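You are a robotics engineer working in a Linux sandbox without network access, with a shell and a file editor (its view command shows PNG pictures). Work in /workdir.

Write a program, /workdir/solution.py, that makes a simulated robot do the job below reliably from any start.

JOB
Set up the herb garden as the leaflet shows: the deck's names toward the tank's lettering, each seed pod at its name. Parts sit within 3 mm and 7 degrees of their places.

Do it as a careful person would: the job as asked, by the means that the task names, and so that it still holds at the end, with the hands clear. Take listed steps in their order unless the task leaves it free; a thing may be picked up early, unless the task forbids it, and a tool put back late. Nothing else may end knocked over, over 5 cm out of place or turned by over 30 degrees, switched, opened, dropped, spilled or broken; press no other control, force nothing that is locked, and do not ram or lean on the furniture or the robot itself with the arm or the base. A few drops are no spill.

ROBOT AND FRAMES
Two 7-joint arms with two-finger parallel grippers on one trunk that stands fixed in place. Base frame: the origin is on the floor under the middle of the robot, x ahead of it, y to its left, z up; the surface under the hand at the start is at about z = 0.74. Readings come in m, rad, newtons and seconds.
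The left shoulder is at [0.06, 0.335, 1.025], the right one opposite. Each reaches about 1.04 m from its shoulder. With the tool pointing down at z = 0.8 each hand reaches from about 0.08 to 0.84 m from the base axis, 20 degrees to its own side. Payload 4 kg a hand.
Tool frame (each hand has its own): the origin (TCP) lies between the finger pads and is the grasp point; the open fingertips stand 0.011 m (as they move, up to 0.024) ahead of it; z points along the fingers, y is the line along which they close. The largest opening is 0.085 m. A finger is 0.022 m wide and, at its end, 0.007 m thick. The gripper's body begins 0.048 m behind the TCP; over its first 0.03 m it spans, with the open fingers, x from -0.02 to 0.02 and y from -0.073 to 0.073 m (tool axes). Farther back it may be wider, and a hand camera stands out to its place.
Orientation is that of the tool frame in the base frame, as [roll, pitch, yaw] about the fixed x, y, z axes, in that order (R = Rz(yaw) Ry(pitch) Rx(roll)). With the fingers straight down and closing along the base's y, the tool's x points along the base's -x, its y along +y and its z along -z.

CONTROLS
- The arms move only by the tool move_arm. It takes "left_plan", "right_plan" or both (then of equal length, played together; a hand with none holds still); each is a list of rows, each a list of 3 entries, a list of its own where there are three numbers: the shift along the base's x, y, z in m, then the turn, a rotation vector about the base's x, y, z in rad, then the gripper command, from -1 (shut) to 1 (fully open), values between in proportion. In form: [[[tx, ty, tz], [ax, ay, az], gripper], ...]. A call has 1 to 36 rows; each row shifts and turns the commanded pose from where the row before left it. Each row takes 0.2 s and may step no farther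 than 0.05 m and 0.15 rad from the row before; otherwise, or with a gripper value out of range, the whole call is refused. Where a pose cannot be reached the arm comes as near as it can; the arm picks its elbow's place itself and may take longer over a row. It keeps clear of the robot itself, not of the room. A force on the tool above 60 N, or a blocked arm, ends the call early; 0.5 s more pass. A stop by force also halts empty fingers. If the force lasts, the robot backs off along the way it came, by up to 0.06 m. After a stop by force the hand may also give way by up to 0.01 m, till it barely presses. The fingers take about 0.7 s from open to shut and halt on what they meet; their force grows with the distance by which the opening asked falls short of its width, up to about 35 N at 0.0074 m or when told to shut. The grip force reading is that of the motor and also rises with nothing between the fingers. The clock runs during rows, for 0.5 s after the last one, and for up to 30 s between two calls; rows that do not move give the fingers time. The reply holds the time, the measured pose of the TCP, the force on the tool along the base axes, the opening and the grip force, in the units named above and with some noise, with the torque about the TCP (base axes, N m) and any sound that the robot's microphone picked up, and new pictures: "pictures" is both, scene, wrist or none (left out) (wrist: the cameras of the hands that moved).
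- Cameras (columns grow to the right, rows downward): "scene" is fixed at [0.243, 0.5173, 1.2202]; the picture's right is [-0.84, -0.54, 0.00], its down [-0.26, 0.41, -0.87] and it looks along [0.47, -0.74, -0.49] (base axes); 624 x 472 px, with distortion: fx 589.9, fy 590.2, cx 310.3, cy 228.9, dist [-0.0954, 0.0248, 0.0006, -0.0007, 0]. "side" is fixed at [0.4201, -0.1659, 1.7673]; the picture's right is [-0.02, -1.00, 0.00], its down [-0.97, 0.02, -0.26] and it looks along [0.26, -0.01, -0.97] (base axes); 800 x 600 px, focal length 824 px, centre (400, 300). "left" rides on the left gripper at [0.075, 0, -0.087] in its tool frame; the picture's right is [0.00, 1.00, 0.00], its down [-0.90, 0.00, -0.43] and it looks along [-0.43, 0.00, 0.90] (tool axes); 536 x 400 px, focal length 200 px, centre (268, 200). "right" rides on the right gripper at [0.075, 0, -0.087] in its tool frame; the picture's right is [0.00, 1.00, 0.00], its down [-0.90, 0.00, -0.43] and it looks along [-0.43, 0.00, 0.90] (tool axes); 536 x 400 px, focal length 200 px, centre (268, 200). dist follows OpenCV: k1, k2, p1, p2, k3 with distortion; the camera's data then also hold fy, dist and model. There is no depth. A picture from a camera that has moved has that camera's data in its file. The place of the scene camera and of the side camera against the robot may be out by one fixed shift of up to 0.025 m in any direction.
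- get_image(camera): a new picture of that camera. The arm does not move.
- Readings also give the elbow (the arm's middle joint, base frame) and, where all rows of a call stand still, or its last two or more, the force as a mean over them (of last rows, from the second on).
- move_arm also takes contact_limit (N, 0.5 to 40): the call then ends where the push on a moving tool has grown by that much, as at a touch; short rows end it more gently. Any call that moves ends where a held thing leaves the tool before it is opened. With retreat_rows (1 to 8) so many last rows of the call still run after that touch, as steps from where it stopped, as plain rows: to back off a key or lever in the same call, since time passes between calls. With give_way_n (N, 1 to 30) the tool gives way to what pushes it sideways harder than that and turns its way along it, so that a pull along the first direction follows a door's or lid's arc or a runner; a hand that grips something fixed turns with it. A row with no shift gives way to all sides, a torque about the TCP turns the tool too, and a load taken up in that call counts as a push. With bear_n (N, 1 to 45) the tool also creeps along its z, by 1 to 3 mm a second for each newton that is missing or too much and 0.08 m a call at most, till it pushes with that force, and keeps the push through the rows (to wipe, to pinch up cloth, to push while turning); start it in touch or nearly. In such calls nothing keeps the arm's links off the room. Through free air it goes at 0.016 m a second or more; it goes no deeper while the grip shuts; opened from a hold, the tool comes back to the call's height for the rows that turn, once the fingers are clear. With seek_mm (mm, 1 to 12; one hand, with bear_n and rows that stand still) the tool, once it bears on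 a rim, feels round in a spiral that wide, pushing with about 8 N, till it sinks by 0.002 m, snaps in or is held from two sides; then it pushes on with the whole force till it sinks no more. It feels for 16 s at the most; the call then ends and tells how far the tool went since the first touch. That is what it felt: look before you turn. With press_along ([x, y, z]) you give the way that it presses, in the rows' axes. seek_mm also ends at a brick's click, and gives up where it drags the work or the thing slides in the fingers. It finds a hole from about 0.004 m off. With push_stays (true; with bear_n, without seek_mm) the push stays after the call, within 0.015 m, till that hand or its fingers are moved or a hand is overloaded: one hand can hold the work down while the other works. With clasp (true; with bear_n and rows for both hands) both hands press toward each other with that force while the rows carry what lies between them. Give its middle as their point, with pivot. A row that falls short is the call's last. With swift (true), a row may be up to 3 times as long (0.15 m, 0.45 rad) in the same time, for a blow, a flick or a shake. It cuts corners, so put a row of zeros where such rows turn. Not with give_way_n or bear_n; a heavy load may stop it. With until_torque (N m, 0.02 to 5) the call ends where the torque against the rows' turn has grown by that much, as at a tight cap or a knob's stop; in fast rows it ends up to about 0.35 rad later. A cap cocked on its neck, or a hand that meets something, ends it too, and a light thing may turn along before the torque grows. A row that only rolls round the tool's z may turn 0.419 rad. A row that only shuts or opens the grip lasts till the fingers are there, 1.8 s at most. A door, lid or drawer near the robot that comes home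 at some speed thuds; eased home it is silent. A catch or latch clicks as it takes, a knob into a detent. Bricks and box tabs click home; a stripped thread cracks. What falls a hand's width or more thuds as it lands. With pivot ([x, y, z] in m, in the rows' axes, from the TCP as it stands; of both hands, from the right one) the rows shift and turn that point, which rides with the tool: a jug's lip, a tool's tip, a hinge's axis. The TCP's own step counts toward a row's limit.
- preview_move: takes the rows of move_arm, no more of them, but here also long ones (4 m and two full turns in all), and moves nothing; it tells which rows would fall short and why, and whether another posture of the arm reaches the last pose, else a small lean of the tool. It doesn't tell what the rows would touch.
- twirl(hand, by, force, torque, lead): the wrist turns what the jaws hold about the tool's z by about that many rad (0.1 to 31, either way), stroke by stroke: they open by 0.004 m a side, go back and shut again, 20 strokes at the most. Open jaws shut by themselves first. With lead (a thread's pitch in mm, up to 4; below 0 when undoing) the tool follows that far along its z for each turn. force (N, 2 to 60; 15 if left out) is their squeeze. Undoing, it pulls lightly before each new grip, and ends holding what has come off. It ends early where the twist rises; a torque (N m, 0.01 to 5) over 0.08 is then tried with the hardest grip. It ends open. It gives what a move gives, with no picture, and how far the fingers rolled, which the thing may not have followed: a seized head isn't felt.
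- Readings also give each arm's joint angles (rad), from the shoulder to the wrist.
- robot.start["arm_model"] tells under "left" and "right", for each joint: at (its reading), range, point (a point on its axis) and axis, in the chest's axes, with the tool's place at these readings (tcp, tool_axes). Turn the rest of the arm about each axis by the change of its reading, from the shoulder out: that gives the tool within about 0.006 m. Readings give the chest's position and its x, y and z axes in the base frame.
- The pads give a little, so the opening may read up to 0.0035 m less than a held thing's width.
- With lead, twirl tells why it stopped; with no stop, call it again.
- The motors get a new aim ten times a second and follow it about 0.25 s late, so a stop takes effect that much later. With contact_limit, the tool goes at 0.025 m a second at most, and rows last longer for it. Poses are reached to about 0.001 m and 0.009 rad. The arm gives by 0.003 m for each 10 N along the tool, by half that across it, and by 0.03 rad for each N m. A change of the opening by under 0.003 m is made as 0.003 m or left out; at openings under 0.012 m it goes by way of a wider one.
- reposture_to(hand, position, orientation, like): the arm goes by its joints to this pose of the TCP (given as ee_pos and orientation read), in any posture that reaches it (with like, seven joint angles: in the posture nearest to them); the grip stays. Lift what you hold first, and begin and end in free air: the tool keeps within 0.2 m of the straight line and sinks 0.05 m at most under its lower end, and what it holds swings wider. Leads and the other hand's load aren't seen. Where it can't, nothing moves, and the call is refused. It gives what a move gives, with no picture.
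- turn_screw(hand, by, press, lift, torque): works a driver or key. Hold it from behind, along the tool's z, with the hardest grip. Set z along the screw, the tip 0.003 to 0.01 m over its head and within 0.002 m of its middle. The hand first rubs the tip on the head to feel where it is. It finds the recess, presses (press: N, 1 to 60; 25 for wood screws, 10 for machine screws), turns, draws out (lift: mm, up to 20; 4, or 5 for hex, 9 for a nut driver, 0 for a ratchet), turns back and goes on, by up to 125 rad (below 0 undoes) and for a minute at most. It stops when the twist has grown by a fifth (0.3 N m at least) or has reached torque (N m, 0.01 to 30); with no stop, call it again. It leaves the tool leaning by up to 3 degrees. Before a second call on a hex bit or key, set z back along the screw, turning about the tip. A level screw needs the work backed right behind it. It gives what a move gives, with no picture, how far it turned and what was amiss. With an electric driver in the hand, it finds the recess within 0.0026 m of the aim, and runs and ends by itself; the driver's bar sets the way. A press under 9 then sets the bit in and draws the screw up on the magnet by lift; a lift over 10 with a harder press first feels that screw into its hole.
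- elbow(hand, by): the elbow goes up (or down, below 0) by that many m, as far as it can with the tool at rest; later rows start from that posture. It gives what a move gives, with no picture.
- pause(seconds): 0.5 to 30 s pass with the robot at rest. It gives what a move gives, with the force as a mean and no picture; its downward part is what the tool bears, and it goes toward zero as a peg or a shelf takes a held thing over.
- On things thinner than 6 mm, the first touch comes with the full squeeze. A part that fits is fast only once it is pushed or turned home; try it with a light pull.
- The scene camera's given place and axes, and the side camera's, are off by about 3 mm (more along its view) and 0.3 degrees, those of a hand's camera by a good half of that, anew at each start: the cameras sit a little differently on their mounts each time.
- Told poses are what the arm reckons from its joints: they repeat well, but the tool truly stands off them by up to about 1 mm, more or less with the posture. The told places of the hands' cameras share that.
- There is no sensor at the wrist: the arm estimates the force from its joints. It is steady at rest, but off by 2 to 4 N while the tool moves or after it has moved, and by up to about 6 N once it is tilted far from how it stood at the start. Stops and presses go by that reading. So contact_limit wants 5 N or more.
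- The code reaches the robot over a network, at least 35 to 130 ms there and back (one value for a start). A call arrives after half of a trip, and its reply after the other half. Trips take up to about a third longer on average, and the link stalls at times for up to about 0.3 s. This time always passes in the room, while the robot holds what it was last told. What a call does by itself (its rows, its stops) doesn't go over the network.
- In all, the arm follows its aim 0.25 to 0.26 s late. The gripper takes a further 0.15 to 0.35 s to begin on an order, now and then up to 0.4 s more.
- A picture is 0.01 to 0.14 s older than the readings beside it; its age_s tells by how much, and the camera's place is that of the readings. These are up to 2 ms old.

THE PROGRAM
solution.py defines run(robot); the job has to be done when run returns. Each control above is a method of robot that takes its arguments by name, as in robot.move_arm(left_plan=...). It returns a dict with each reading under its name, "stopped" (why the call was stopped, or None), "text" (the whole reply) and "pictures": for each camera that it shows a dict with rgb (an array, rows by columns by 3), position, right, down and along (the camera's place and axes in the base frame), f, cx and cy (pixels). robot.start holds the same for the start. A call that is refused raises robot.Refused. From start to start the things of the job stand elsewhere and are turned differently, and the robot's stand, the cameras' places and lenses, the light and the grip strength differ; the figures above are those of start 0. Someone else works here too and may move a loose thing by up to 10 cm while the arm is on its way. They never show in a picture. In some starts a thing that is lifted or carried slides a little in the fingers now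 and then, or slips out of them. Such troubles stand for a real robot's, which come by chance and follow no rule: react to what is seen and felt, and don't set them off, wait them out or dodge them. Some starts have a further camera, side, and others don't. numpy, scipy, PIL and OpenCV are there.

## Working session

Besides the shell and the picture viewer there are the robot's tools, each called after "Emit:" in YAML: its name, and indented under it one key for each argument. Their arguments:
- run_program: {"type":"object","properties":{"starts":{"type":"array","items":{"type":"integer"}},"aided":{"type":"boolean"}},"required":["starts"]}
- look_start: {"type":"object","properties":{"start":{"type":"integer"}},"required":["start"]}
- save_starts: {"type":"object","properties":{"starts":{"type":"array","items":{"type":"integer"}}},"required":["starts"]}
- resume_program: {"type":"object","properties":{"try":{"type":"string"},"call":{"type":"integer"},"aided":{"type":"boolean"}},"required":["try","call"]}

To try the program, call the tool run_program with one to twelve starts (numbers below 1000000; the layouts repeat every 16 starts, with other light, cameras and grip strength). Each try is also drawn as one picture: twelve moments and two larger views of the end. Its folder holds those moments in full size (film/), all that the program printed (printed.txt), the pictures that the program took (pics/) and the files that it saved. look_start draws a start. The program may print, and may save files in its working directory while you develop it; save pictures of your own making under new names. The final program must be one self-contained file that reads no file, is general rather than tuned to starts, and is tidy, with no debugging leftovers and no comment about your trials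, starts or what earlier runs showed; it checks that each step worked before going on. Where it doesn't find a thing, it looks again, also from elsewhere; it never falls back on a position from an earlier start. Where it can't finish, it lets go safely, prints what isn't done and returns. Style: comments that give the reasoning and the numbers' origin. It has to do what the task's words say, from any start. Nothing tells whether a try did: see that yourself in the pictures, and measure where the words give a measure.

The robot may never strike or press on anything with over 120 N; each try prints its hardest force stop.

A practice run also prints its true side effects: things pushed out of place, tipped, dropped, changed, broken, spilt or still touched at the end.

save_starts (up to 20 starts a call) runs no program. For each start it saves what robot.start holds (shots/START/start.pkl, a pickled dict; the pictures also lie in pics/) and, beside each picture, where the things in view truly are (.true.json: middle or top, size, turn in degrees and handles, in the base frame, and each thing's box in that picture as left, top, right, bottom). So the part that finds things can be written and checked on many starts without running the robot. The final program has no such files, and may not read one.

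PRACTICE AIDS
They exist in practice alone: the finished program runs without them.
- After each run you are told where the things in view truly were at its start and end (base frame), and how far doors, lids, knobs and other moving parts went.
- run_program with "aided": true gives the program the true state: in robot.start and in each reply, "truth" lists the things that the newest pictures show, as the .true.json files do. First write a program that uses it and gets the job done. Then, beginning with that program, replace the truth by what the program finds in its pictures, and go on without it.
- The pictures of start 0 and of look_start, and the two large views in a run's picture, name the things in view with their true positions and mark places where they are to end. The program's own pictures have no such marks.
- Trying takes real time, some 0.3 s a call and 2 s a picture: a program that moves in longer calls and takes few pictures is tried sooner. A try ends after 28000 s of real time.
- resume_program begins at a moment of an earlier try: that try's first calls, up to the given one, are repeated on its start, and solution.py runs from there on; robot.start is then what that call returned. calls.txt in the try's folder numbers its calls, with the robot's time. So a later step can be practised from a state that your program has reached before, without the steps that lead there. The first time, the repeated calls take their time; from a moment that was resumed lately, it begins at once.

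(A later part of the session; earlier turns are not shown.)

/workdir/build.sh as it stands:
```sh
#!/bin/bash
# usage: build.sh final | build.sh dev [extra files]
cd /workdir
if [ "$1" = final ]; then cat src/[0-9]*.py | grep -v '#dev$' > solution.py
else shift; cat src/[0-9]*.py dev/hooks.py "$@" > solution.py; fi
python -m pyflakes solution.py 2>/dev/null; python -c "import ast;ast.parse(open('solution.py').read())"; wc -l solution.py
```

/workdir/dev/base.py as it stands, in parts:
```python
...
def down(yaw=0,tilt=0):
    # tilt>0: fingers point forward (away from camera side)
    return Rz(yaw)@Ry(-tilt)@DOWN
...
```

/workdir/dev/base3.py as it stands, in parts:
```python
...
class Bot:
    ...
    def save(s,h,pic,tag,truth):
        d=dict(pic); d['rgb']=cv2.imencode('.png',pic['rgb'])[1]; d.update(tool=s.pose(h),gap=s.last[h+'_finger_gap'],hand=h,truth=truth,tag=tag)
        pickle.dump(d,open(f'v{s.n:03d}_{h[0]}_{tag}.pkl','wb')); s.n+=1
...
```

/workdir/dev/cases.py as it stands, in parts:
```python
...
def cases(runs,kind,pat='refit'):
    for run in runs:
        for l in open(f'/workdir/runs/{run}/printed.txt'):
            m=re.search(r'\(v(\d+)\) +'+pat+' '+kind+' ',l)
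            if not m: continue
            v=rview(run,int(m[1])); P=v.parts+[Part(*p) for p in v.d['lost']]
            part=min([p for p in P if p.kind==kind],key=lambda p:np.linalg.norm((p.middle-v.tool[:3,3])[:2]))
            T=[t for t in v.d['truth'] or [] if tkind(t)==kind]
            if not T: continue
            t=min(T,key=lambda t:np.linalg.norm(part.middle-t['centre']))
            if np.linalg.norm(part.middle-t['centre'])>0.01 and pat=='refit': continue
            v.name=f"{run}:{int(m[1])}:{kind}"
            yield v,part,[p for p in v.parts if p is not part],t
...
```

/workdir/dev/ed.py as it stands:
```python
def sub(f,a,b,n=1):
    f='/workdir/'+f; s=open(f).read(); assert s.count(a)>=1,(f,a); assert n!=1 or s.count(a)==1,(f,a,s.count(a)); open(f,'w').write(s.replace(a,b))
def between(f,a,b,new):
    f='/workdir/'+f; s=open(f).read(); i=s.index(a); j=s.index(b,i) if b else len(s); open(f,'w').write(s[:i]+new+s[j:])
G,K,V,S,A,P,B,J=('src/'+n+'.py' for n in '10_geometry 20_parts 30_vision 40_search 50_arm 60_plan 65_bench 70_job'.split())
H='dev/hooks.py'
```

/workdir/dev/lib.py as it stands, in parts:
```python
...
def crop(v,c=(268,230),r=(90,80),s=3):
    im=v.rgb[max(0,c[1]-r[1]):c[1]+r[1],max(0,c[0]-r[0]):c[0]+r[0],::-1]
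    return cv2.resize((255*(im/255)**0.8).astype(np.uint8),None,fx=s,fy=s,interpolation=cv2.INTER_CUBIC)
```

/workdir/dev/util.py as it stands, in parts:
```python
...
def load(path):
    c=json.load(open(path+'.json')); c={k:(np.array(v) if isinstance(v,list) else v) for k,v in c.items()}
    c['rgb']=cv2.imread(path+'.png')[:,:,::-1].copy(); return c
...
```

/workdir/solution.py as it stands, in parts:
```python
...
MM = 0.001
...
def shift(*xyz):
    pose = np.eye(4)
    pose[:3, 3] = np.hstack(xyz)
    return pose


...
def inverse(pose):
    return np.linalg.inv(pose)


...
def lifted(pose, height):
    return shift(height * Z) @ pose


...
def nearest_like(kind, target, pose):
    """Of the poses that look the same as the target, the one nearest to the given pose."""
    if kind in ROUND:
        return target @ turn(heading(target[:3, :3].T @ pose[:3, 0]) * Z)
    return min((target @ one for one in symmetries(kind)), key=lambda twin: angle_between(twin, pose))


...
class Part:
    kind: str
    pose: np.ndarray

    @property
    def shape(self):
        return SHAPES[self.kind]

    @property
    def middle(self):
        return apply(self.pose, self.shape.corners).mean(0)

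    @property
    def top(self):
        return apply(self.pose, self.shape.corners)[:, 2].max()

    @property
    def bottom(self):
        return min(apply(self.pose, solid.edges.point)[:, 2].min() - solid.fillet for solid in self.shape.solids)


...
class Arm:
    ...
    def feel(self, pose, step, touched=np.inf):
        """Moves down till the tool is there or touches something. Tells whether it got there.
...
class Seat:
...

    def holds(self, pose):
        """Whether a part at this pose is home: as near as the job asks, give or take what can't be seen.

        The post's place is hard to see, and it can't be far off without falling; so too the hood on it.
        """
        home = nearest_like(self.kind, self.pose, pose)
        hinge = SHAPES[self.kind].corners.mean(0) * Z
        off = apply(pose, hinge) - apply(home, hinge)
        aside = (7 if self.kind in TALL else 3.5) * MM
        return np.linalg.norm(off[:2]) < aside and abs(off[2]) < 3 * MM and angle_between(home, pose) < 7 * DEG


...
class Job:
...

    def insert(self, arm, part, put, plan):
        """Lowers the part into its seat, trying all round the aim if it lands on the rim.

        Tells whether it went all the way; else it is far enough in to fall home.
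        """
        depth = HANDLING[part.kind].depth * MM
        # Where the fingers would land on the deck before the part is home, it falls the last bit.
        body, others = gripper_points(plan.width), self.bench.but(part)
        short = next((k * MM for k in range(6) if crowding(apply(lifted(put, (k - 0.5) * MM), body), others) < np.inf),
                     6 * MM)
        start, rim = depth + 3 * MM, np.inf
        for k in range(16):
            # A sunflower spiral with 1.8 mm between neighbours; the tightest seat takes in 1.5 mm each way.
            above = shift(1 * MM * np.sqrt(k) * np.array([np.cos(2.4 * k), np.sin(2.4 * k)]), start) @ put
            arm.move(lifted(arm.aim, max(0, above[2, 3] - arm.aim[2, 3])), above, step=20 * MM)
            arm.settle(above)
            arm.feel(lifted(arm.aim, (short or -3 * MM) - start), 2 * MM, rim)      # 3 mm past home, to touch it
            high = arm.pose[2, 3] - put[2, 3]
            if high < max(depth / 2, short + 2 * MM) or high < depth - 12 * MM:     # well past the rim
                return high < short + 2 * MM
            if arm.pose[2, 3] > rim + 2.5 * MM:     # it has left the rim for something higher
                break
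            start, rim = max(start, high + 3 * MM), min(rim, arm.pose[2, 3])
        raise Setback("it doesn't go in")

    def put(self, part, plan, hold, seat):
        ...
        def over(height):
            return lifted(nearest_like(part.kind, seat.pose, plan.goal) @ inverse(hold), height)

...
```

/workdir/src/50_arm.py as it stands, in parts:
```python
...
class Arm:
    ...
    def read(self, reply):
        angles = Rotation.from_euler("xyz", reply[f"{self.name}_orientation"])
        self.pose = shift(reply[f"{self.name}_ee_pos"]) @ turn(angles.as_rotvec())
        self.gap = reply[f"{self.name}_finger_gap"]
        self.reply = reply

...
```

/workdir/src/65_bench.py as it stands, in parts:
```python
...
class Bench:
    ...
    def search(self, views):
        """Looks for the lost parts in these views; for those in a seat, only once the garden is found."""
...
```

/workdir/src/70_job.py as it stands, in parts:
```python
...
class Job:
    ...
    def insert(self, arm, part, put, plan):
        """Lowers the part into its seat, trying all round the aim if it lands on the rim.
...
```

```bash
cd /workdir && cat > /tmp/meas.py <<'E'
import numpy as np,sys
def check(name,txt):
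    v=[[float(x) for x in p.split()] for p in txt.split(';')]
    tank,pump,deck,post=v[0],v[1],v[2],v[-1]; rest=np.array(v[3:-1])
    best=None
    for d in np.linspace(-.5,.5,11):   # the turn is told in whole degrees
        a=np.radians(tank[2]+d); R=np.array([[np.cos(a),np.sin(a)],[-np.sin(a),np.cos(a)]])
        loc=lambda p:R@(np.array(p[:2])-tank[:2])+[0,13]
        H=np.array([(x,6) for x in(-98,-40,40,98)])
        L=np.array([loc(p) for p in rest]); idx=np.linalg.norm(L[:,None]-H,axis=2).argmin(1); e=np.linalg.norm(L-H[idx],axis=1)
        r=(np.sum(e**2),np.linalg.norm(loc(pump)),np.linalg.norm(loc(deck)),e[0::3].max(),e[1::3].max(),e[2::3].max(),np.linalg.norm(loc(post)-[0,69.2]),list(idx[1::3]))
        if best is None or r[0]<best[0]: best=r
    print(name,'pump %.1f deck %.1f baskets %.1f pods %.1f domes %.1f post %.1f'%best[1:7],'pod order',[int(i) for i in best[7]])
for l in sys.stdin:
    if l.strip(): check(*l.split(':'))
E
python3 /tmp/meas.py <<'E'
512:684 -155 -85;670 -156;671 -156;686 -254;669 -58;686 -254;681 -195;673 -116;682 -195;673 -115;681 -196;673 -116;669 -58;686 -254;669 -58;738 -150
513:710 -172 -77;697 -175;696 -175;723 -270;679 -80;723 -270;710 -214;693 -136;710 -214;680 -80;710 -214;679 -80;693 -136;722 -270;693 -136;763 -160
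514:698 -124 -88;684 -124;684 -124;694 -221;685 -25;694 -221;692 -163;688 -83;691 -162;689 -83;691 -163;689 -83;685 -25;693 -221;686 -25;752 -121
515:722 -164 -93;709 -163;709 -163;709 -261;718 -66;709 -261;713 -204;717 -125;713 -204;717 -124;713 -204;719 -65;719 -65;709 -261;718 -124;776 -166
516:713 -161 -92;701 -160;700 -161;703 -258;709 -63;703 -258;705 -201;708 -120;708 -120;708 -120;705 -201;709 -63;709 -63;703 -258;705 -201;768 -162
517:701 -168 -97;688 -167;688 -167;681 -264;706 -70;689 -207;706 -70;698 -128;681 -264;698 -128;689 -207;707 -70;688 -207;680 -265;698 -128;755 -175
518:720 -154 -121;709 -147;708 -148;663 -234;764 -66;663 -234;693 -184;734 -117;693 -185;733 -116;692 -185;734 -116;764 -66;663 -234;764 -66;767 -182
519:700 -185 -91;686 -185;687 -185;689 -283;695 -87;689 -283;691 -224;693 -144;691 -224;693 -144;691 -225;694 -144;695 -87;690 -283;696 -87;755 -187
E
cat > /tmp/ends2.py <<'E'
import sys,glob
from PIL import Image, ImageDraw
ds=sorted(glob.glob(f'runs/{sys.argv[1]}_start*'))
n=4; w,h=330,273
M=Image.new('RGB',(w*n,h*2*((len(ds)+n-1)//n)))
for i,d in enumerate(ds):
    im=Image.open(sorted(glob.glob(d+'/film/*.png'))[-1]).convert('RGB'); W,H=im.size
    c=im.crop((int(W*.25),int(H*.1),int(W*.8),int(H*.7))).resize((w,h),Image.LANCZOS)
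    ImageDraw.Draw(c).text((4,4),d[-8:],fill=(255,255,0)); M.paste(c,(w*(i%n),2*h*(i//n)))
    c=Image.open(sorted(glob.glob(d+'/pics/*.png'))[-2]).convert('RGB').crop((103,20,433,293)); M.paste(c,(w*(i%n),2*h*(i//n)+h))
M.save('/tmp/ends.png')
E
python3 /tmp/ends2.py 035
```

```text
512 pump 1.1 deck 0.2 baskets 0.9 pods 0.8 domes 1.5 post 2.0 pod order [0, 1, 2, 3]
513 pump 0.3 deck 1.3 baskets 2.5 pods 3.2 domes 3.2 post 1.9 pod order [0, 1, 2, 3]
514 pump 1.1 deck 1.1 baskets 2.5 pods 2.5 domes 2.8 post 2.3 pod order [0, 1, 2, 3]
515 pump 0.3 deck 0.3 baskets 1.2 pods 2.0 domes 1.2 post 2.3 pod order [0, 1, 2, 3]
516 pump 1.2 deck 0.4 baskets 1.1 pods 1.1 domes 1.1 post 1.4 pod order [0, 1, 2, 3]
517 pump 0.7 deck 0.7 baskets 1.3 pods 1.6 domes 1.3 post 1.7 pod order [0, 1, 2, 3]
518 pump 0.3 deck 1.1 baskets 1.6 pods 1.4 domes 0.7 post 1.5 pod order [0, 1, 2, 3]
519 pump 1.1 deck 0.3 baskets 1.5 pods 1.3 domes 1.5 post 1.3 pod order [0, 1, 2, 3]
```

View /tmp/ends.png

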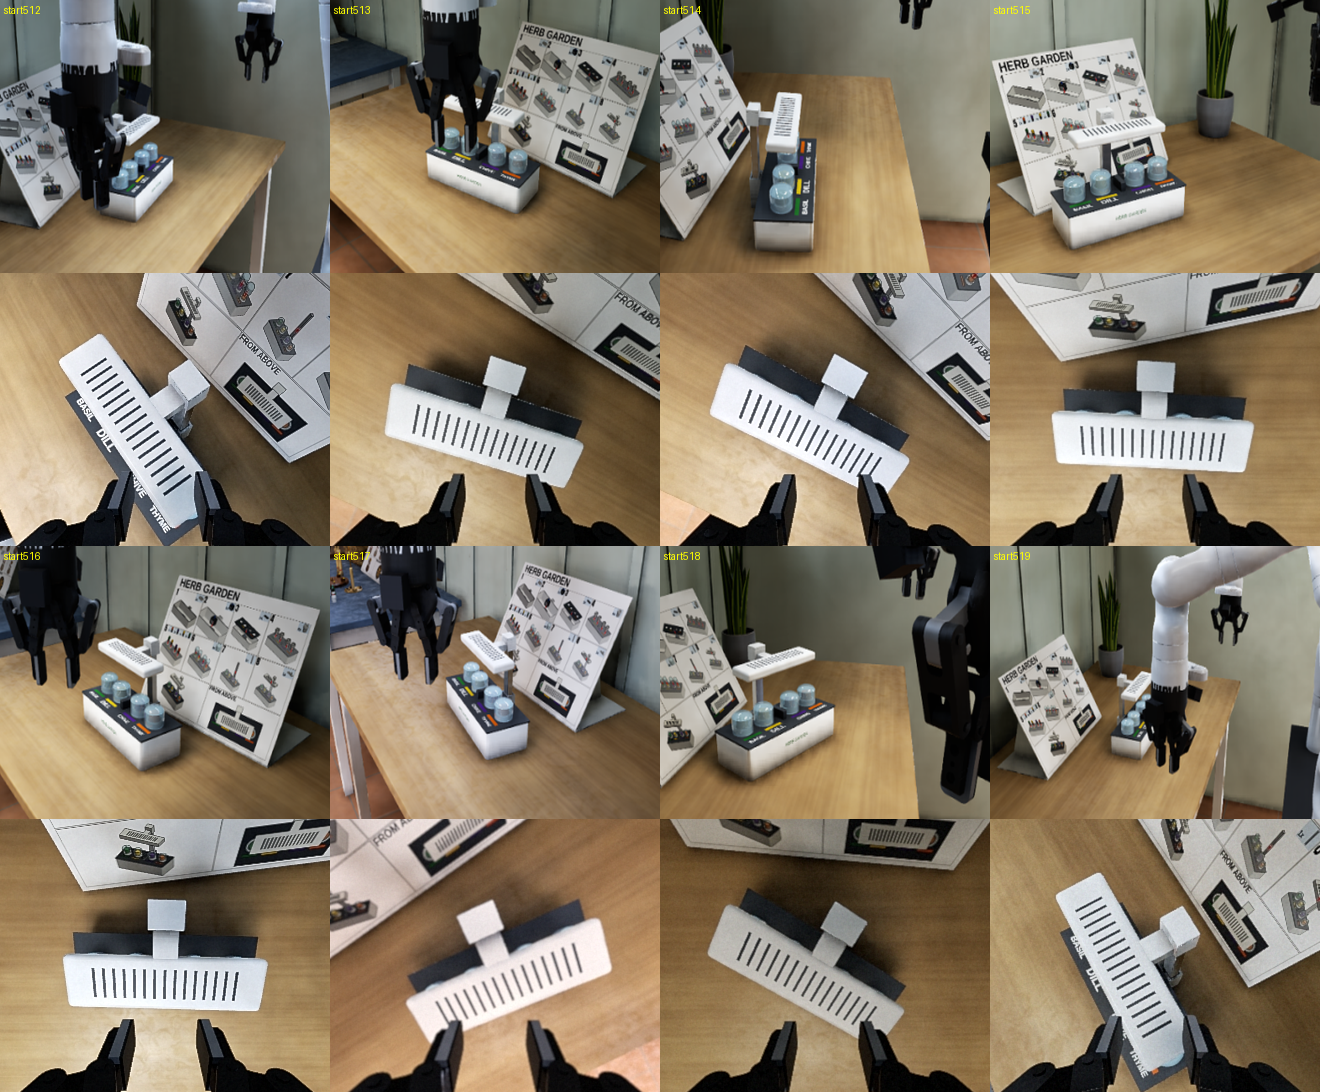

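```bash
cd /workdir && cat > dev/offsets.py <<'E'
import glob,pickle,sys,os
import numpy as np
np.set_printoptions(precision=1,suppress=True,linewidth=200)
H=np.array([(x,6) for x in(-98,-40,40,98)])
def final_truth(d):
    best=None
    for f in sorted(glob.glob(d+'/v*.pkl'))[::-1][:8]:
        t=pickle.load(open(f,'rb')).get('truth')
        if t and (best is None or len(t)>len(best)): best=t
    return best
def offsets(T):
    by=lambda w:[t for t in T if w in t['name']]
    if len(T)<16 or not by('post') or abs(by('post')[0]['centre'][2]-.845)>.002: return None
    if any(abs(t['centre'][2]-z)>.002 for w,z in(('dome',.822),('pod',.804),('basket',.795)) for t in by(w)): return None
    tank=by('tank')[0]; best=None
    for d in np.linspace(-.5,.5,11):
        a=np.radians(tank['yaw']+d); R=np.array([[np.cos(a),np.sin(a)],[-np.sin(a),np.cos(a)]])
        loc=lambda t:R@(np.array(t['centre'][:2])-tank['centre'][:2])*1000+[0,13]
        o={}
        for w in('basket','pod','dome'):
            L=np.array(sorted((loc(t) for t in by(w)),key=lambda p:p[0])); o[w]=L-H
        o['deck']=loc(by('deck')[0]); o['pump']=loc(by('pump')[0]); o['post']=loc(by('post')[0])-[0,69.2]; o['tilt']=by('post')[0]['tilt']
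        s=sum((o[w]**2).sum() for w in('basket','pod','dome'))
        if best is None or s<best[0]: best=s,o
    return best[1]
if __name__=='__main__':
    O=[]
    for d in sorted(sum((glob.glob('runs/'+p) for p in sys.argv[1:]),[])):
        T=final_truth(d); o=T and offsets(T)
        if o: o['name']=d; O.append(o)
    print(len(O))
    for w in('pump','deck','post'):
        a=np.array([o[w] for o in O]); print(w,'mean',a.mean(0),'sd',a.std(0),'max',np.linalg.norm(a,axis=1).max().round(1))
    for w in('basket','pod','dome'):
        a=np.array([o[w] for o in O]); m=np.linalg.norm(a,axis=2).max(1)
        print(w,'mean',a.mean(0).ravel(),'sd',a.std(0).mean(0),'max per run pct',np.percentile(m,[50,75,90,100]))
    for w,u in(('basket','deck'),('pod','basket'),('dome','basket')):
        a=np.array([o[w]-o[u] for o in O]); print(w,'-',u,'mean',a.mean((0,1)),'sd',a.std((0,1)),'run-mean sd',a.mean(1).std(0),'max',np.linalg.norm(a,axis=2).max().round(1))
    print('tilts',np.unique([o['tilt'] for o in O],return_counts=True))
    for o in O:
        m=max(np.linalg.norm(o[w],axis=1).max() for w in('basket','pod','dome'))
        if m>2.5: print(o['name'],round(m,1),'deck',o['deck'],'basket',o['basket'].mean(0),'pod',o['pod'].mean(0),'dome',o['dome'].mean(0))
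E
python3 dev/offsets.py '01[2-9]_*' '02*' '03*'
```

```text
56
pump mean [-0.  -0.1] sd [0.6 0.6] max 1.8
deck mean [0. 0.] sd [0.5 0.5] max 1.6
post mean [-0.  -1.4] sd [0.5 0.5] max 2.4
basket mean [-0.  -0.1 -0.2  0.  -0.1  0.1 -0.2  0.1] sd [0.8 0.8] max per run pct [1.4 1.8 2.1 2.9]
pod mean [ 0.2 -0.1 -0.1  0.   0.  -0.  -0.   0. ] sd [1. 1.] max per run pct [1.8 2.2 2.6 3.5]
dome mean [-0.3  0.3 -0.5  0.3 -0.3  0.2 -0.4  0. ] sd [1.  0.9] max per run pct [1.9 2.3 2.5 3.7]
basket - deck mean [-0.2 -0. ] sd [0.6 0.7] run-mean sd [0.4 0.5] max 1.9
pod - basket mean [ 0.2 -0.1] sd [0.5 0.5] run-mean sd [0.3 0.3] max 1.4
dome - basket mean [-0.2  0.2] sd [0.5 0.5] run-mean sd [0.3 0.3] max 1.4
tilts (array([  0,   1, 179, 180]), array([ 1, 38, 16,  1]))
runs/012_start7 3.7 deck [1.3 1. ] basket [1.1 1. ] pod [1.1 1. ] dome [1.4 1.3]
runs/012_start8 2.9 deck [-0.2 -0.3] basket [-0.5 -1.1] pod [-0.5 -1.1] dome [-0.7 -1.1]
runs/013_start12 3.5 deck [-1.2  0.1] basket [-1.3 -0.5] pod [-1.5 -0.8] dome [-1.6 -0.3]
runs/014_start102 2.7 deck [0.5 0.5] basket [0.7 1. ] pod [1.1 1.3] dome [0.7 1. ]
runs/020_start114 2.7 deck [-0.5  0. ] basket [-1.1 -1. ] pod [-1.6 -1.2] dome [-1.5 -0.7]
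runs/020_start121 2.6 deck [0. 0.] basket [0.5 0.8] pod [0.8 1. ] dome [0.3 0.8]
runs/020_start123 2.6 deck [-0.4 -0.1] basket [-1.1 -0.4] pod [-1.1 -0.7] dome [-1.6 -0. ]
runs/021_start108 2.7 deck [-0.9 -0.9] basket [-0.9 -1.1] pod [-0.7 -1.6] dome [-0.9 -1.1]
runs/023_start207 3.0 deck [0.5 1. ] basket [0.8 1.7] pod [0.8 1.5] dome [0.5 2. ]
runs/034_start504 2.6 deck [-1.1 -0.1] basket [-1.2  0.9] pod [-1.2  0.9] dome [-1.8  0.7]
```

```bash
cd /workdir && cat > dev/drift.py <<'E'
import sys,re; sys.path.insert(0,'dev')
from offsets import *
rows={'basket':[], 'pod':[], 'dome':[]}
for d in sorted(sum((glob.glob('runs/'+p) for p in sys.argv[1:]),[])):
    T=final_truth(d); o=T and offsets(T)
    txt=re.sub(r' *\(v\d+\)','',open(d+'/printed.txt',errors='ignore').read())
    if not o or 'hook' in txt: continue
    a=np.radians([t for t in T if 'tank' in t['name']][0]['yaw']); R=np.array([[np.cos(a),np.sin(a)],[-np.sin(a),np.cos(a)]])
    got={'basket':[], 'pod':[], 'dome':[]}
    for blk in txt.split('== ')[1:]:
        k=blk.split()[0]; k='pod' if k in('basil','dill','chive','thyme') else k
        dn=re.findall(r' down (\d+) short \d+ \[([^\]]*)\]',blk)
        if k in got and dn and 'SETBACK' not in blk:
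            m=re.search(r'(left|right) cost.*-> az (\d+)',blk)
            got[k].append((int(dn[-1][0]),R@np.array(dn[-1][1].split(),float)[:2],m[1],float(m[2])-np.degrees(a)))
    for k,u in(('basket',o['deck']),('pod',o['basket']),('dome',o['basket'])):
        if len(got[k])==4:
            for g,e in zip(got[k],o[k]-u): rows[k].append((d,g[0],g[1],e,g[2],g[3]))
for k,r in rows.items():
    r0=[x for x in r if x[1]==0]; D=np.array([x[2] for x in r0]); E=np.array([x[3] for x in r0])
    b=(D*E).sum()/(D*D).sum()
    print(k,len(r),'first go',len(r0),'drift mean',D.mean(0).round(2).tolist(),'rms %.2f'%np.sqrt((D**2).mean()),'offset rms %.2f'%np.sqrt((E**2).mean()),'slope %.2f'%b,'rest %.2f'%np.sqrt(((E-b*D)**2).mean()))
    az=np.radians([x[5] for x in r0]); rest=E-b*D
    al=rest[:,0]*np.cos(az)+rest[:,1]*np.sin(az); ac=-rest[:,0]*np.sin(az)+rest[:,1]*np.cos(az)
    for arm in('left','right'):
        m=np.array([x[4]==arm for x in r0])
        if m.any(): print('   ',arm,m.sum(),'along pads %.2f+-%.2f across %.2f+-%.2f'%(al[m].mean(),al[m].std(),ac[m].mean(),ac[m].std()))
E
python3 dev/drift.py '01[2-9]_*' '02*' '03*'
```

```text
basket 196 first go 195 drift mean [0.05, -0.03] rms 0.35 offset rms 0.68 slope 0.43 rest 0.66
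    left 57 along pads -0.15+-0.73 across 0.06+-0.50
    right 138 along pads 0.23+-0.56 across -0.01+-0.73
pod 200 first go 200 drift mean [0.1, -0.03] rms 0.38 offset rms 0.55 slope 0.36 rest 0.53
    right 200 along pads -0.12+-0.51 across 0.04+-0.53
dome 200 first go 200 drift mean [-0.11, 0.27] rms 0.43 offset rms 0.56 slope 0.41 rest 0.53
    right 200 along pads 0.24+-0.52 across -0.02+-0.48
```

```bash
cd /workdir && python3 - <<'E'
import sys; sys.path.insert(0,'dev')
from ed import *
sub(B,'''    def holds(self, pose):
''','''    @property
    def aim(self):
        """Where to set the part down. A basket may sit 1.5 mm off its hole's middle; what goes in or
        over it has as much play again, and makes up half of that, so that the misses don't add up."""
        miss = (self.under.part.pose - self.under.pose)[:2, 3] if self.under.kind == "basket" else np.zeros(2)
        return shift(-miss / 2, 0) @ self.pose

    def holds(self, pose):
''')
sub(J,'''            return lifted(nearest_like(part.kind, seat.pose, plan.goal) @ inverse(hold), height)''','''            return lifted(nearest_like(part.kind, seat.aim, plan.goal) @ inverse(hold), height)''')
E
./build.sh dev; grep -n "seat.aim" -B3 -A16 solution.py | sed -n 1,30p
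```

```text
1879 solution.py
1717-        arm.rise(others, plan.hanging)
1718-
1719-        def over(height):
1720:            return lifted(nearest_like(part.kind, seat.aim, plan.goal) @ inverse(hold), height)
1721-
1722-        arm.move(*arm.route(arm.aim, over(0), others, plan.hanging)[:-1])
1723-        hold = self.sight_seat(arm, part, hold, seat, 6 * MM)
1724-        above = over((HANDLING[part.kind].depth + 7) * MM)
1725-        arm.move(raised(above, others, plan.hanging))
1726-        if not arm.feel(above, 5 * MM):
1727-            raise Setback("it met something on the way down")
1728-        arm.settle(above)
1729-        hold = self.sight_seat(arm, part, hold, seat, 2 * MM)
1730-        seat.felt_home = self.insert(arm, part, over(0), plan)
1731-        part.pose = nearest_like(part.kind, seat.pose, plan.goal)
1732-        arm.set_opening(plan.width + 8 * MM)        # no wider, to stay off its neighbours
1733-        arm.rise(bench.parts)
1734-        found = bench.refit(part, [arm.look()], 2 * MM)
1735-        seat.part = part
1736-        # One view can't tell how the post and the hood lean.
```

Emit:
run_program:
  starts: [513,514,7,12,114,207]
  aided: true

```text
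start 513: the program ran to its end; ended at 839 s after 591 calls; force stops 0; side effects: none; picture: runs/036_start513/film.png
truly, at the start (base frame, m): garden tank middle [0.71, -0.172, 0.77], turned -77.0 degrees; water pump middle [0.474, 0.069, 0.763], turned -70.0 degrees; planting deck middle [0.497, -0.164, 0.754], turned -86.0 degrees; grow basket middle [0.654, 0.032, 0.759], turned -73.0 degrees; basil pod middle [0.563, -0.444, 0.764], turned -111.0 degrees; grow dome middle [0.597, -0.363, 0.758], turned -93.0 degrees; grow basket middle [0.672, 0.116, 0.759], turned -77.0 degrees; dill pod middle [0.653, -0.372, 0.764], turned -65.0 degrees; grow dome middle [0.64, -0.435, 0.758], turned -70.0 degrees; grow basket middle [0.811, 0.065, 0.759], turned -118.0 degrees; chive pod middle [0.47, -0.335, 0.764], turned -97.0 degrees; grow dome middle [0.778, -0.364, 0.758], turned -105.0 degrees; grow basket middle [0.718, 0.052, 0.759], turned -112.0 degrees; thyme pod middle [0.542, -0.37, 0.764], turned -87.0 degrees; grow dome middle [0.71, -0.371, 0.758], turned -82.0 degrees; lamp post middle [0.582, 0.087, 0.747], turned 12.0 degrees
truly, at the end (base frame, m): garden tank middle [0.71, -0.172, 0.77], turned -77.0 degrees; water pump middle [0.697, -0.175, 0.767], turned -78.0 degrees; planting deck middle [0.696, -0.175, 0.807], turned -77.0 degrees; grow basket middle [0.723, -0.269, 0.795], turned -135.0 degrees; basil pod middle [0.68, -0.079, 0.804], turned -81.0 degrees; grow dome middle [0.723, -0.269, 0.822], turned -81.0 degrees; grow basket middle [0.711, -0.212, 0.795], turned -170.0 degrees; dill pod middle [0.692, -0.134, 0.804], turned -52.0 degrees; grow dome middle [0.711, -0.212, 0.822], turned -57.0 degrees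; grow basket middle [0.68, -0.079, 0.795], turned -137.0 degrees; chive pod middle [0.711, -0.213, 0.804], turned -88.0 degrees; grow dome middle [0.68, -0.079, 0.822], turned -78.0 degrees; grow basket middle [0.693, -0.134, 0.795], turned -68.0 degrees; thyme pod middle [0.722, -0.269, 0.804], turned -74.0 degrees; grow dome middle [0.693, -0.134, 0.822], turned -55.0 degrees; lamp post middle [0.763, -0.16, 0.845], turned 103.0 degrees
ue True
 search hood m0.96 n510 seated [762.6 -161.2 901.0 | 2.2 -0.0 -77.8]
The garden is set up.

start 514: the program ran to its end; ended at 909 s after 612 calls; force stops 0; side effects: none; picture: runs/036_start514/film.png
truly, at the start (base frame, m): garden tank middle [0.698, -0.124, 0.77], turned -88.0 degrees; water pump middle [0.538, 0.049, 0.763], turned -111.0 degrees; planting deck middle [0.527, -0.14, 0.754], turned -93.0 degrees; grow basket middle [0.666, 0.053, 0.759], turned -113.0 degrees; basil pod middle [0.529, -0.459, 0.764], turned -69.0 degrees; grow dome middle [0.606, -0.337, 0.758], turned -61.0 degrees; grow basket middle [0.67, 0.15, 0.759], turned -64.0 degrees; dill pod middle [0.533, -0.337, 0.764], turned -85.0 degrees; grow dome middle [0.612, -0.447, 0.758], turned -100.0 degrees; grow basket middle [0.784, 0.053, 0.759], turned -72.0 degrees; chive pod middle [0.484, -0.337, 0.764], turned -73.0 degrees; grow dome middle [0.683, -0.353, 0.758], turned -118.0 degrees; grow basket middle [0.817, 0.124, 0.759], turned -126.0 degrees; thyme pod middle [0.547, -0.388, 0.764], turned -96.0 degrees; grow dome middle [0.764, -0.47, 0.758], turned -97.0 degrees; lamp post middle [0.61, 0.111, 0.747], turned 4.0 degrees
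truly, at the end (base frame, m): garden tank middle [0.698, -0.124, 0.77], turned -88.0 degrees; water pump middle [0.684, -0.124, 0.767], turned -88.0 degrees; planting deck middle [0.684, -0.124, 0.807], turned -88.0 degrees; grow basket middle [0.694, -0.221, 0.795], turned -128.0 degrees; basil pod middle [0.686, -0.025, 0.804], turned -33.0 degrees; grow dome middle [0.691, -0.163, 0.822], turned -43.0 degrees; grow basket middle [0.691, -0.163, 0.795], turned -18.0 degrees; dill pod middle [0.688, -0.083, 0.804], turned -39.0 degrees; grow dome middle [0.688, -0.082, 0.822], turned -65.0 degrees; grow basket middle [0.688, -0.083, 0.795], turned -132.0 degrees; chive pod middle [0.691, -0.164, 0.804], turned -56.0 degrees; grow dome middle [0.687, -0.025, 0.822], turned -100.0 degrees; grow basket middle [0.687, -0.025, 0.795], turned -170.0 degrees; thyme pod middle [0.694, -0.221, 0.804], turned -79.0 degrees; grow dome middle [0.694, -0.22, 0.822], turned 126.0 degrees; lamp post middle [0.752, -0.121, 0.845], turned -88.0 degrees
rue True
 search hood m0.92 n492 seated [751.2 -120.2 901.0 | 2.5 0.2 -87.7]
The garden is set up.

start 7: the program ran to its end; ended at 830 s after 590 calls; force stops 0; side effects: none; picture: runs/036_start7/film.png
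truly, at the start (base frame, m): garden tank middle [0.7, -0.185, 0.77], turned -91.0 degrees; water pump middle [0.504, 0.059, 0.763], turned -79.0 degrees; planting deck middle [0.529, -0.169, 0.754], turned -80.0 degrees; grow basket middle [0.653, 0.041, 0.759], turned -103.0 degrees; basil pod middle [0.451, -0.383, 0.764], turned -98.0 degrees; grow dome middle [0.612, -0.363, 0.758], turned -83.0 degrees; grow basket middle [0.645, 0.144, 0.759], turned -80.0 degrees; dill pod middle [0.526, -0.343, 0.764], turned -100.0 degrees; grow dome middle [0.619, -0.443, 0.758], turned -76.0 degrees; grow basket middle [0.739, 0.058, 0.759], turned -81.0 degrees; chive pod middle [0.475, -0.339, 0.764], turned -91.0 degrees; grow dome middle [0.742, -0.368, 0.758], turned -97.0 degrees; grow basket middle [0.818, 0.076, 0.759], turned -62.0 degrees; thyme pod middle [0.541, -0.408, 0.764], turned -75.0 degrees; grow dome middle [0.752, -0.466, 0.758], turned -93.0 degrees; lamp post middle [0.578, 0.137, 0.747], turned -10.0 degrees
truly, at the end (base frame, m): garden tank middle [0.7, -0.185, 0.77], turned -91.0 degrees; water pump middle [0.687, -0.186, 0.767], turned -91.0 degrees; planting deck middle [0.687, -0.185, 0.807], turned -91.0 degrees; grow basket middle [0.691, -0.284, 0.795], turned -118.0 degrees; basil pod middle [0.696, -0.087, 0.804], turned -72.0 degrees; grow dome middle [0.691, -0.284, 0.822], turned -70.0 degrees; grow basket middle [0.693, -0.226, 0.795], turned -67.0 degrees; dill pod middle [0.694, -0.146, 0.804], turned -71.0 degrees; grow dome middle [0.693, -0.226, 0.822], turned -62.0 degrees; grow basket middle [0.694, -0.146, 0.795], turned -38.0 degrees; chive pod middle [0.693, -0.227, 0.804], turned -74.0 degrees; grow dome middle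 [0.694, -0.146, 0.822], turned -113.0 degrees; grow basket middle [0.696, -0.088, 0.795], turned -91.0 degrees; thyme pod middle [0.691, -0.284, 0.804], turned -61.0 degrees; grow dome middle [0.696, -0.088, 0.822], turned -50.0 degrees; lamp post middle [0.754, -0.186, 0.845], turned -91.0 degrees
ue True
 search hood m0.91 n508 seated [754.3 -188.0 901.0 | 2.1 -0.3 -91.2]
The garden is set up.

start 12: the program ran to its end; ended at 748 s after 535 calls; force stops 0; side effects: none; picture: runs/036_start12/film.png
truly, at the start (base frame, m): garden tank middle [0.695, -0.145, 0.77], turned -107.0 degrees; water pump middle [0.51, 0.09, 0.763], turned -71.0 degrees; planting deck middle [0.496, -0.14, 0.754], turned -88.0 degrees; grow basket middle [0.664, 0.04, 0.759], turned -90.0 degrees; basil pod middle [0.492, -0.387, 0.764], turned -91.0 degrees; grow dome middle [0.618, -0.337, 0.758], turned -107.0 degrees; grow basket middle [0.671, 0.156, 0.759], turned -104.0 degrees; dill pod middle [0.559, -0.341, 0.764], turned -102.0 degrees; grow dome middle [0.607, -0.408, 0.758], turned -85.0 degrees; grow basket middle [0.734, 0.04, 0.759], turned -95.0 degrees; chive pod middle [0.455, -0.348, 0.764], turned -93.0 degrees; grow dome middle [0.763, -0.342, 0.758], turned -84.0 degrees; grow basket middle [0.764, 0.101, 0.759], turned -120.0 degrees; thyme pod middle [0.539, -0.414, 0.764], turned -103.0 degrees; grow dome middle [0.689, -0.4, 0.758], turned -110.0 degrees; lamp post middle [0.603, 0.148, 0.747], turned -9.0 degrees
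truly, at the end (base frame, m): garden tank middle [0.695, -0.145, 0.77], turned -107.0 degrees; water pump middle [0.682, -0.141, 0.767], turned -107.0 degrees; planting deck middle [0.683, -0.141, 0.807], turned -107.0 degrees; grow basket middle [0.66, -0.236, 0.795], turned -108.0 degrees; basil pod middle [0.718, -0.049, 0.804], turned -65.0 degrees; grow dome middle [0.677, -0.18, 0.822], turned -95.0 degrees; grow basket middle [0.701, -0.104, 0.795], turned -92.0 degrees; dill pod middle [0.701, -0.105, 0.804], turned -73.0 degrees; grow dome middle [0.66, -0.235, 0.822], turned -73.0 degrees; grow basket middle [0.676, -0.18, 0.795], turned -83.0 degrees; chive pod middle [0.676, -0.18, 0.804], turned -82.0 degrees; grow dome middle [0.718, -0.049, 0.822], turned -57.0 degrees; grow basket middle [0.718, -0.049, 0.795], turned -138.0 degrees; thyme pod middle [0.66, -0.235, 0.804], turned -90.0 degrees; grow dome middle [0.701, -0.103, 0.822], turned -82.0 degrees; lamp post middle [0.747, -0.162, 0.845], turned -107.0 degrees
e True
 search hood m0.93 n509 seated [746.4 -161.6 901.0 | 2.2 -0.0 -107.5]
The garden is set up.

start 114: the program ran to its end; ended at 841 s after 555 calls; force stops 0; side effects: none; picture: runs/036_start114/film.png
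truly, at the start (base frame, m): garden tank middle [0.698, -0.124, 0.77], turned -88.0 degrees; water pump middle [0.538, 0.049, 0.763], turned -111.0 degrees; planting deck middle [0.527, -0.14, 0.754], turned -93.0 degrees; grow basket middle [0.666, 0.053, 0.759], turned -113.0 degrees; basil pod middle [0.529, -0.459, 0.764], turned -69.0 degrees; grow dome middle [0.606, -0.337, 0.758], turned -61.0 degrees; grow basket middle [0.67, 0.15, 0.759], turned -64.0 degrees; dill pod middle [0.533, -0.337, 0.764], turned -85.0 degrees; grow dome middle [0.612, -0.447, 0.758], turned -100.0 degrees; grow basket middle [0.784, 0.053, 0.759], turned -72.0 degrees; chive pod middle [0.484, -0.337, 0.764], turned -73.0 degrees; grow dome middle [0.683, -0.353, 0.758], turned -118.0 degrees; grow basket middle [0.817, 0.124, 0.759], turned -126.0 degrees; thyme pod middle [0.547, -0.388, 0.764], turned -96.0 degrees; grow dome middle [0.764, -0.47, 0.758], turned -97.0 degrees; lamp post middle [0.61, 0.111, 0.747], turned 4.0 degrees
truly, at the end (base frame, m): garden tank middle [0.698, -0.124, 0.77], turned -88.0 degrees; planting deck middle [0.685, -0.124, 0.807], turned -88.0 degrees; grow basket middle [0.694, -0.222, 0.795], turned -127.0 degrees; basil pod middle [0.686, -0.027, 0.804], turned -34.0 degrees; grow dome middle [0.694, -0.222, 0.822], turned -59.0 degrees; grow basket middle [0.692, -0.163, 0.795], turned -18.0 degrees; dill pod middle [0.688, -0.083, 0.804], turned -24.0 degrees; grow dome middle [0.692, -0.163, 0.822], turned -83.0 degrees; grow basket middle [0.689, -0.083, 0.795], turned -102.0 degrees; chive pod middle [0.692, -0.163, 0.804], turned -55.0 degrees; grow dome middle [0.689, -0.084, 0.822], turned -86.0 degrees; grow basket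 middle [0.686, -0.027, 0.795], turned -172.0 degrees; thyme pod middle [0.694, -0.221, 0.804], turned -79.0 degrees; grow dome middle [0.686, -0.027, 0.822], turned -66.0 degrees; lamp post middle [0.752, -0.122, 0.845], turned -88.0 degrees; grow lamp middle [0.712, -0.123, 0.913], turned -88.0 degrees
rue True
 search hood m0.93 n515 seated [751.5 -122.9 901.0 | 2.4 0.1 -87.8]
The garden is set up.

start 207: the program ran to its end; ended at 895 s after 599 calls; force stops 0; side effects: none; picture: runs/036_start207/film.png
truly, at the start (base frame, m): garden tank middle [0.686, -0.142, 0.77], turned -88.0 degrees; water pump middle [0.519, 0.108, 0.763], turned -57.0 degrees; planting deck middle [0.49, -0.14, 0.754], turned -88.0 degrees; grow basket middle [0.678, 0.047, 0.759], turned -82.0 degrees; basil pod middle [0.461, -0.409, 0.764], turned -112.0 degrees; grow dome middle [0.621, -0.359, 0.758], turned -77.0 degrees; grow basket middle [0.651, 0.113, 0.759], turned -85.0 degrees; dill pod middle [0.555, -0.314, 0.764], turned -76.0 degrees; grow dome middle [0.607, -0.436, 0.758], turned -88.0 degrees; grow basket middle [0.782, 0.048, 0.759], turned -56.0 degrees; chive pod middle [0.585, -0.238, 0.764], turned -91.0 degrees; grow dome middle [0.782, -0.336, 0.758], turned -96.0 degrees; grow basket middle [0.769, 0.115, 0.759], turned -62.0 degrees; thyme pod middle [0.507, -0.394, 0.764], turned -79.0 degrees; grow dome middle [0.715, -0.434, 0.758], turned -55.0 degrees; lamp post middle [0.592, 0.104, 0.747], turned 2.0 degrees
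truly, at the end (base frame, m): garden tank middle [0.686, -0.142, 0.77], turned -88.0 degrees; water pump middle [0.674, -0.143, 0.767], turned -88.0 degrees; planting deck middle [0.674, -0.142, 0.807], turned -88.0 degrees; grow basket middle [0.684, -0.24, 0.795], turned -65.0 degrees; basil pod middle [0.677, -0.045, 0.804], turned -80.0 degrees; grow dome middle [0.679, -0.102, 0.822], turned -60.0 degrees; grow basket middle [0.681, -0.183, 0.795], turned 166.0 degrees; dill pod middle [0.678, -0.103, 0.804], turned -59.0 degrees; grow dome middle [0.682, -0.182, 0.822], turned -56.0 degrees; grow basket middle [0.678, -0.102, 0.795], turned -101.0 degrees; chive pod middle [0.681, -0.183, 0.804], turned -26.0 degrees; grow dome middle [0.685, -0.24, 0.822], turned -61.0 degrees; grow basket middle [0.677, -0.044, 0.795], turned -88.0 degrees; thyme pod middle [0.684, -0.24, 0.804], turned -67.0 degrees; grow dome middle [0.677, -0.044, 0.822], turned -21.0 degrees; lamp post middle [0.741, -0.14, 0.845], turned -88.0 degrees
ue True
 search hood m0.92 n508 seated [740.6 -140.3 901.0 | 2.2 -0.0 -87.8]
The garden is set up.
```

```bash
cd /workdir && python3 - <<'E'
import sys; sys.path.insert(0,'dev')
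from offsets import *
for d in sorted(glob.glob('runs/036_*')):
    o=offsets(final_truth(d))
    print(d,o and {w:float(np.linalg.norm(np.atleast_2d(o[w]),axis=1).max().round(1)) for w in('deck','basket','pod','dome')}, o and {w+'-basket':float(np.linalg.norm(o[w]-o['basket'],axis=1).max().round(1)) for w in('pod','dome')})
E
for s in runs/036_*; do echo $s $(grep -a -c " down 0" $s/printed.txt) $(grep -a -c " down [1-9]" $s/printed.txt); sed 's/ *(v[0-9]*)//g' $s/printed.txt | grep -a "^The .*:\|^No way\|DETOUR\|SHOVE" | cut -c1-120; done
```

```text
runs/036_start114 {'deck': 0.5, 'basket': 1.4, 'pod': 1.9, 'dome': 1.4} {'pod-basket': 1.0, 'dome-basket': 1.0}
runs/036_start12 {'deck': 0.4, 'basket': 1.2, 'pod': 1.8, 'dome': 1.9} {'pod-basket': 1.0, 'dome-basket': 1.0}
runs/036_start207 {'deck': 1.1, 'basket': 1.8, 'pod': 1.9, 'dome': 2.2} {'pod-basket': 1.0, 'dome-basket': 1.4}
runs/036_start513 {'deck': 1.3, 'basket': 1.9, 'pod': 2.7, 'dome': 1.9} {'pod-basket': 1.0, 'dome-basket': 0.0}
runs/036_start514 {'deck': 1.1, 'basket': 2.0, 'pod': 2.1, 'dome': 2.8} {'pod-basket': 1.0, 'dome-basket': 1.0}
runs/036_start7 {'deck': 0.3, 'basket': 1.5, 'pod': 2.4, 'dome': 1.5} {'pod-basket': 1.0, 'dome-basket': 0.0}
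runs/036_start114 16 0
The pump: things aren't where they were.
The dome: it left the fingers.
runs/036_start12 16 0
runs/036_start207 16 0
The basket: it isn't between the fingers.
The dome: it left the fingers.
== dome DETOUR right cost 4.4 az 75 lean 51 tw 59 st 0.650 -> az 90 lean -39 tw 81 st 0.466 648.2
runs/036_start513 16 2
The dome: the jaws didn't close on it as they should.
The dome: it left the fingers.
runs/036_start514 16 4
The dome: it left the fingers.
== dome DETOUR right cost 4.2 az 75 lean 51 tw 61 st 0.649 -> az 90 lean -39 tw 71 st 0.494 637.0
runs/036_start7 16 0
The deck: it left the fingers.
The dome: the jaws didn't close on it as they should.
```

```bash
cd /workdir && for s in 513 514; do sed 's/ *(v[0-9]*)//g' runs/036_start$s/printed.txt | grep -a -B9 " down [1-9]" | grep -a "==\|down\|held" | cut -c1-200; echo; done
```

```text
 held dome m0.56 n23 [0.1 0.3 0.7][-0.1 0.4 -0. ] <[-0.2 -0.4 -0.5] yaw 72.3/-78 tilt 0.9/1 z 0.821> was <[-0.5 -0.5 0.1] yaw 72.3/-78 tilt 0.5/1 z 0.821>
 down 0 short 0 [ 1. -1.6 6.7][-0.2 0.3 -0.2] <[-1.  0.7 -9.1] yaw 72.1/-78 tilt 0.0/4 z 0.81>
   ! right 555.8 stopped in row 6 (right hand): the held thing left the tool; the commanded pose is now the measured one []
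 down 1 short 0 [-0.4 1.5 7.1][-0.2 0.2 -0.3] <[ 0.  -1.3 -10.1] yaw 72.1/-79 tilt 0.0/1 z 0.813>
 down 2 short 0 [-1.1 -2.1 -3.3][-0.3 0.  0.1] <[ 1.  1.7 -2.1] yaw 72.1/-78 tilt 0.0/3 z 0.804>

 held post m0.77 n51 [-1.4 -0.4 1.3][ 0.2 -0.3 -0.2] <[-0.8 0.5 1. ] yaw 92.6/-88 tilt 0.1/0 z 0.805> was <[-2.3 0.5 0.9] yaw 92.6/-88 tilt 0.3/0 z 0.805>
 down 0 short 0 [ 0.3 0.2 36.1][-0.1 -0.3 0.1] <[ -2.5  0.4 -34.9] yaw 92.2/-88 tilt 0.1/0 z 0.8>
 down 1 short 0 [-0.8 0.2 36.4][ 0.2 -0.1 -0. ] <[ -1.5  0.4 -34.9] yaw 92.2/-88 tilt 0.1/1 z 0.8>
 down 2 short 0 [ 1.1 -1.6 36.4][-0.3 -0. -0. ] <[ -3.5  2.4 -34.9] yaw 92.2/-88 tilt 0.1/1 z 0.8>
 down 3 short 0 [ 1.  1.6 36. ][-0. -0.5 0.3] <[ -3.5 -1.6 -34.9] yaw 92.2/-87 tilt 0.1/1 z 0.8>
 down 4 short 0 [-3.2 -0.6 1.2][ 0.1 -0.1 0. ] <[0.5 1.4 0.1] yaw 92.2/-88 tilt 0.1/1 z 0.765>
```

```bash
cd /workdir && python3 - <<'E'
import sys; sys.path.insert(0,'dev')
from ed import *
between(B,'''    @property
    def aim(self):''','''    def holds(self, pose):''','''    @property
    def trim(self):
        """A level shift for the way down. A basket may sit 1.5 mm off its hole's middle; what goes in
        or over it has about as much play, and makes up half of that, so that the misses don't add up."""
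        return (self.under.pose - self.under.part.pose)[:2, 3] / 2 if self.under.kind == "basket" else np.zeros(2)

''')
sub(J,'nearest_like(part.kind, seat.aim, plan.goal)','nearest_like(part.kind, seat.pose, plan.goal)')
sub(J,'def insert(self, arm, part, put, plan):','def insert(self, arm, part, put, plan, trim):')
sub(J,'''            arm.feel(lifted(arm.aim, (short or -3 * MM) - start), 2 * MM, rim)      # 3 mm past home, to touch it''',
'''            arm.feel(shift(trim, (short or -3 * MM) - start) @ arm.aim, 2 * MM, rim)    # 3 mm past home, to touch it''')
sub(J,'self.insert(arm, part, over(0), plan)','self.insert(arm, part, over(0), plan, seat.trim)')
E
./build.sh final; awk 'length>120' solution.py; python3 /tmp/unused.py; diff final_035.py solution.py; cp solution.py final_037.py
```

```text
1813 solution.py
unused def run
1212a1213,1218
>     @property
>     def trim(self):
>         """A level shift for the way down. A basket may sit 1.5 mm off its hole's middle; what goes in
>         or over it has about as much play, and makes up half of that, so that the misses don't add up."""
>         return (self.under.pose - self.under.part.pose)[:2, 3] / 2 if self.under.kind == "basket" else np.zeros(2)
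> 
1667c1673
<     def insert(self, arm, part, put, plan):
---
>     def insert(self, arm, part, put, plan, trim):
1683c1689
<             arm.feel(lifted(arm.aim, (short or -3 * MM) - start), 2 * MM, rim)      # 3 mm past home, to touch it
---
>             arm.feel(shift(trim, (short or -3 * MM) - start) @ arm.aim, 2 * MM, rim)    # 3 mm past home, to touch it
1709c1715
<         seat.felt_home = self.insert(arm, part, over(0), plan)
---
>         seat.felt_home = self.insert(arm, part, over(0), plan, seat.trim)
```

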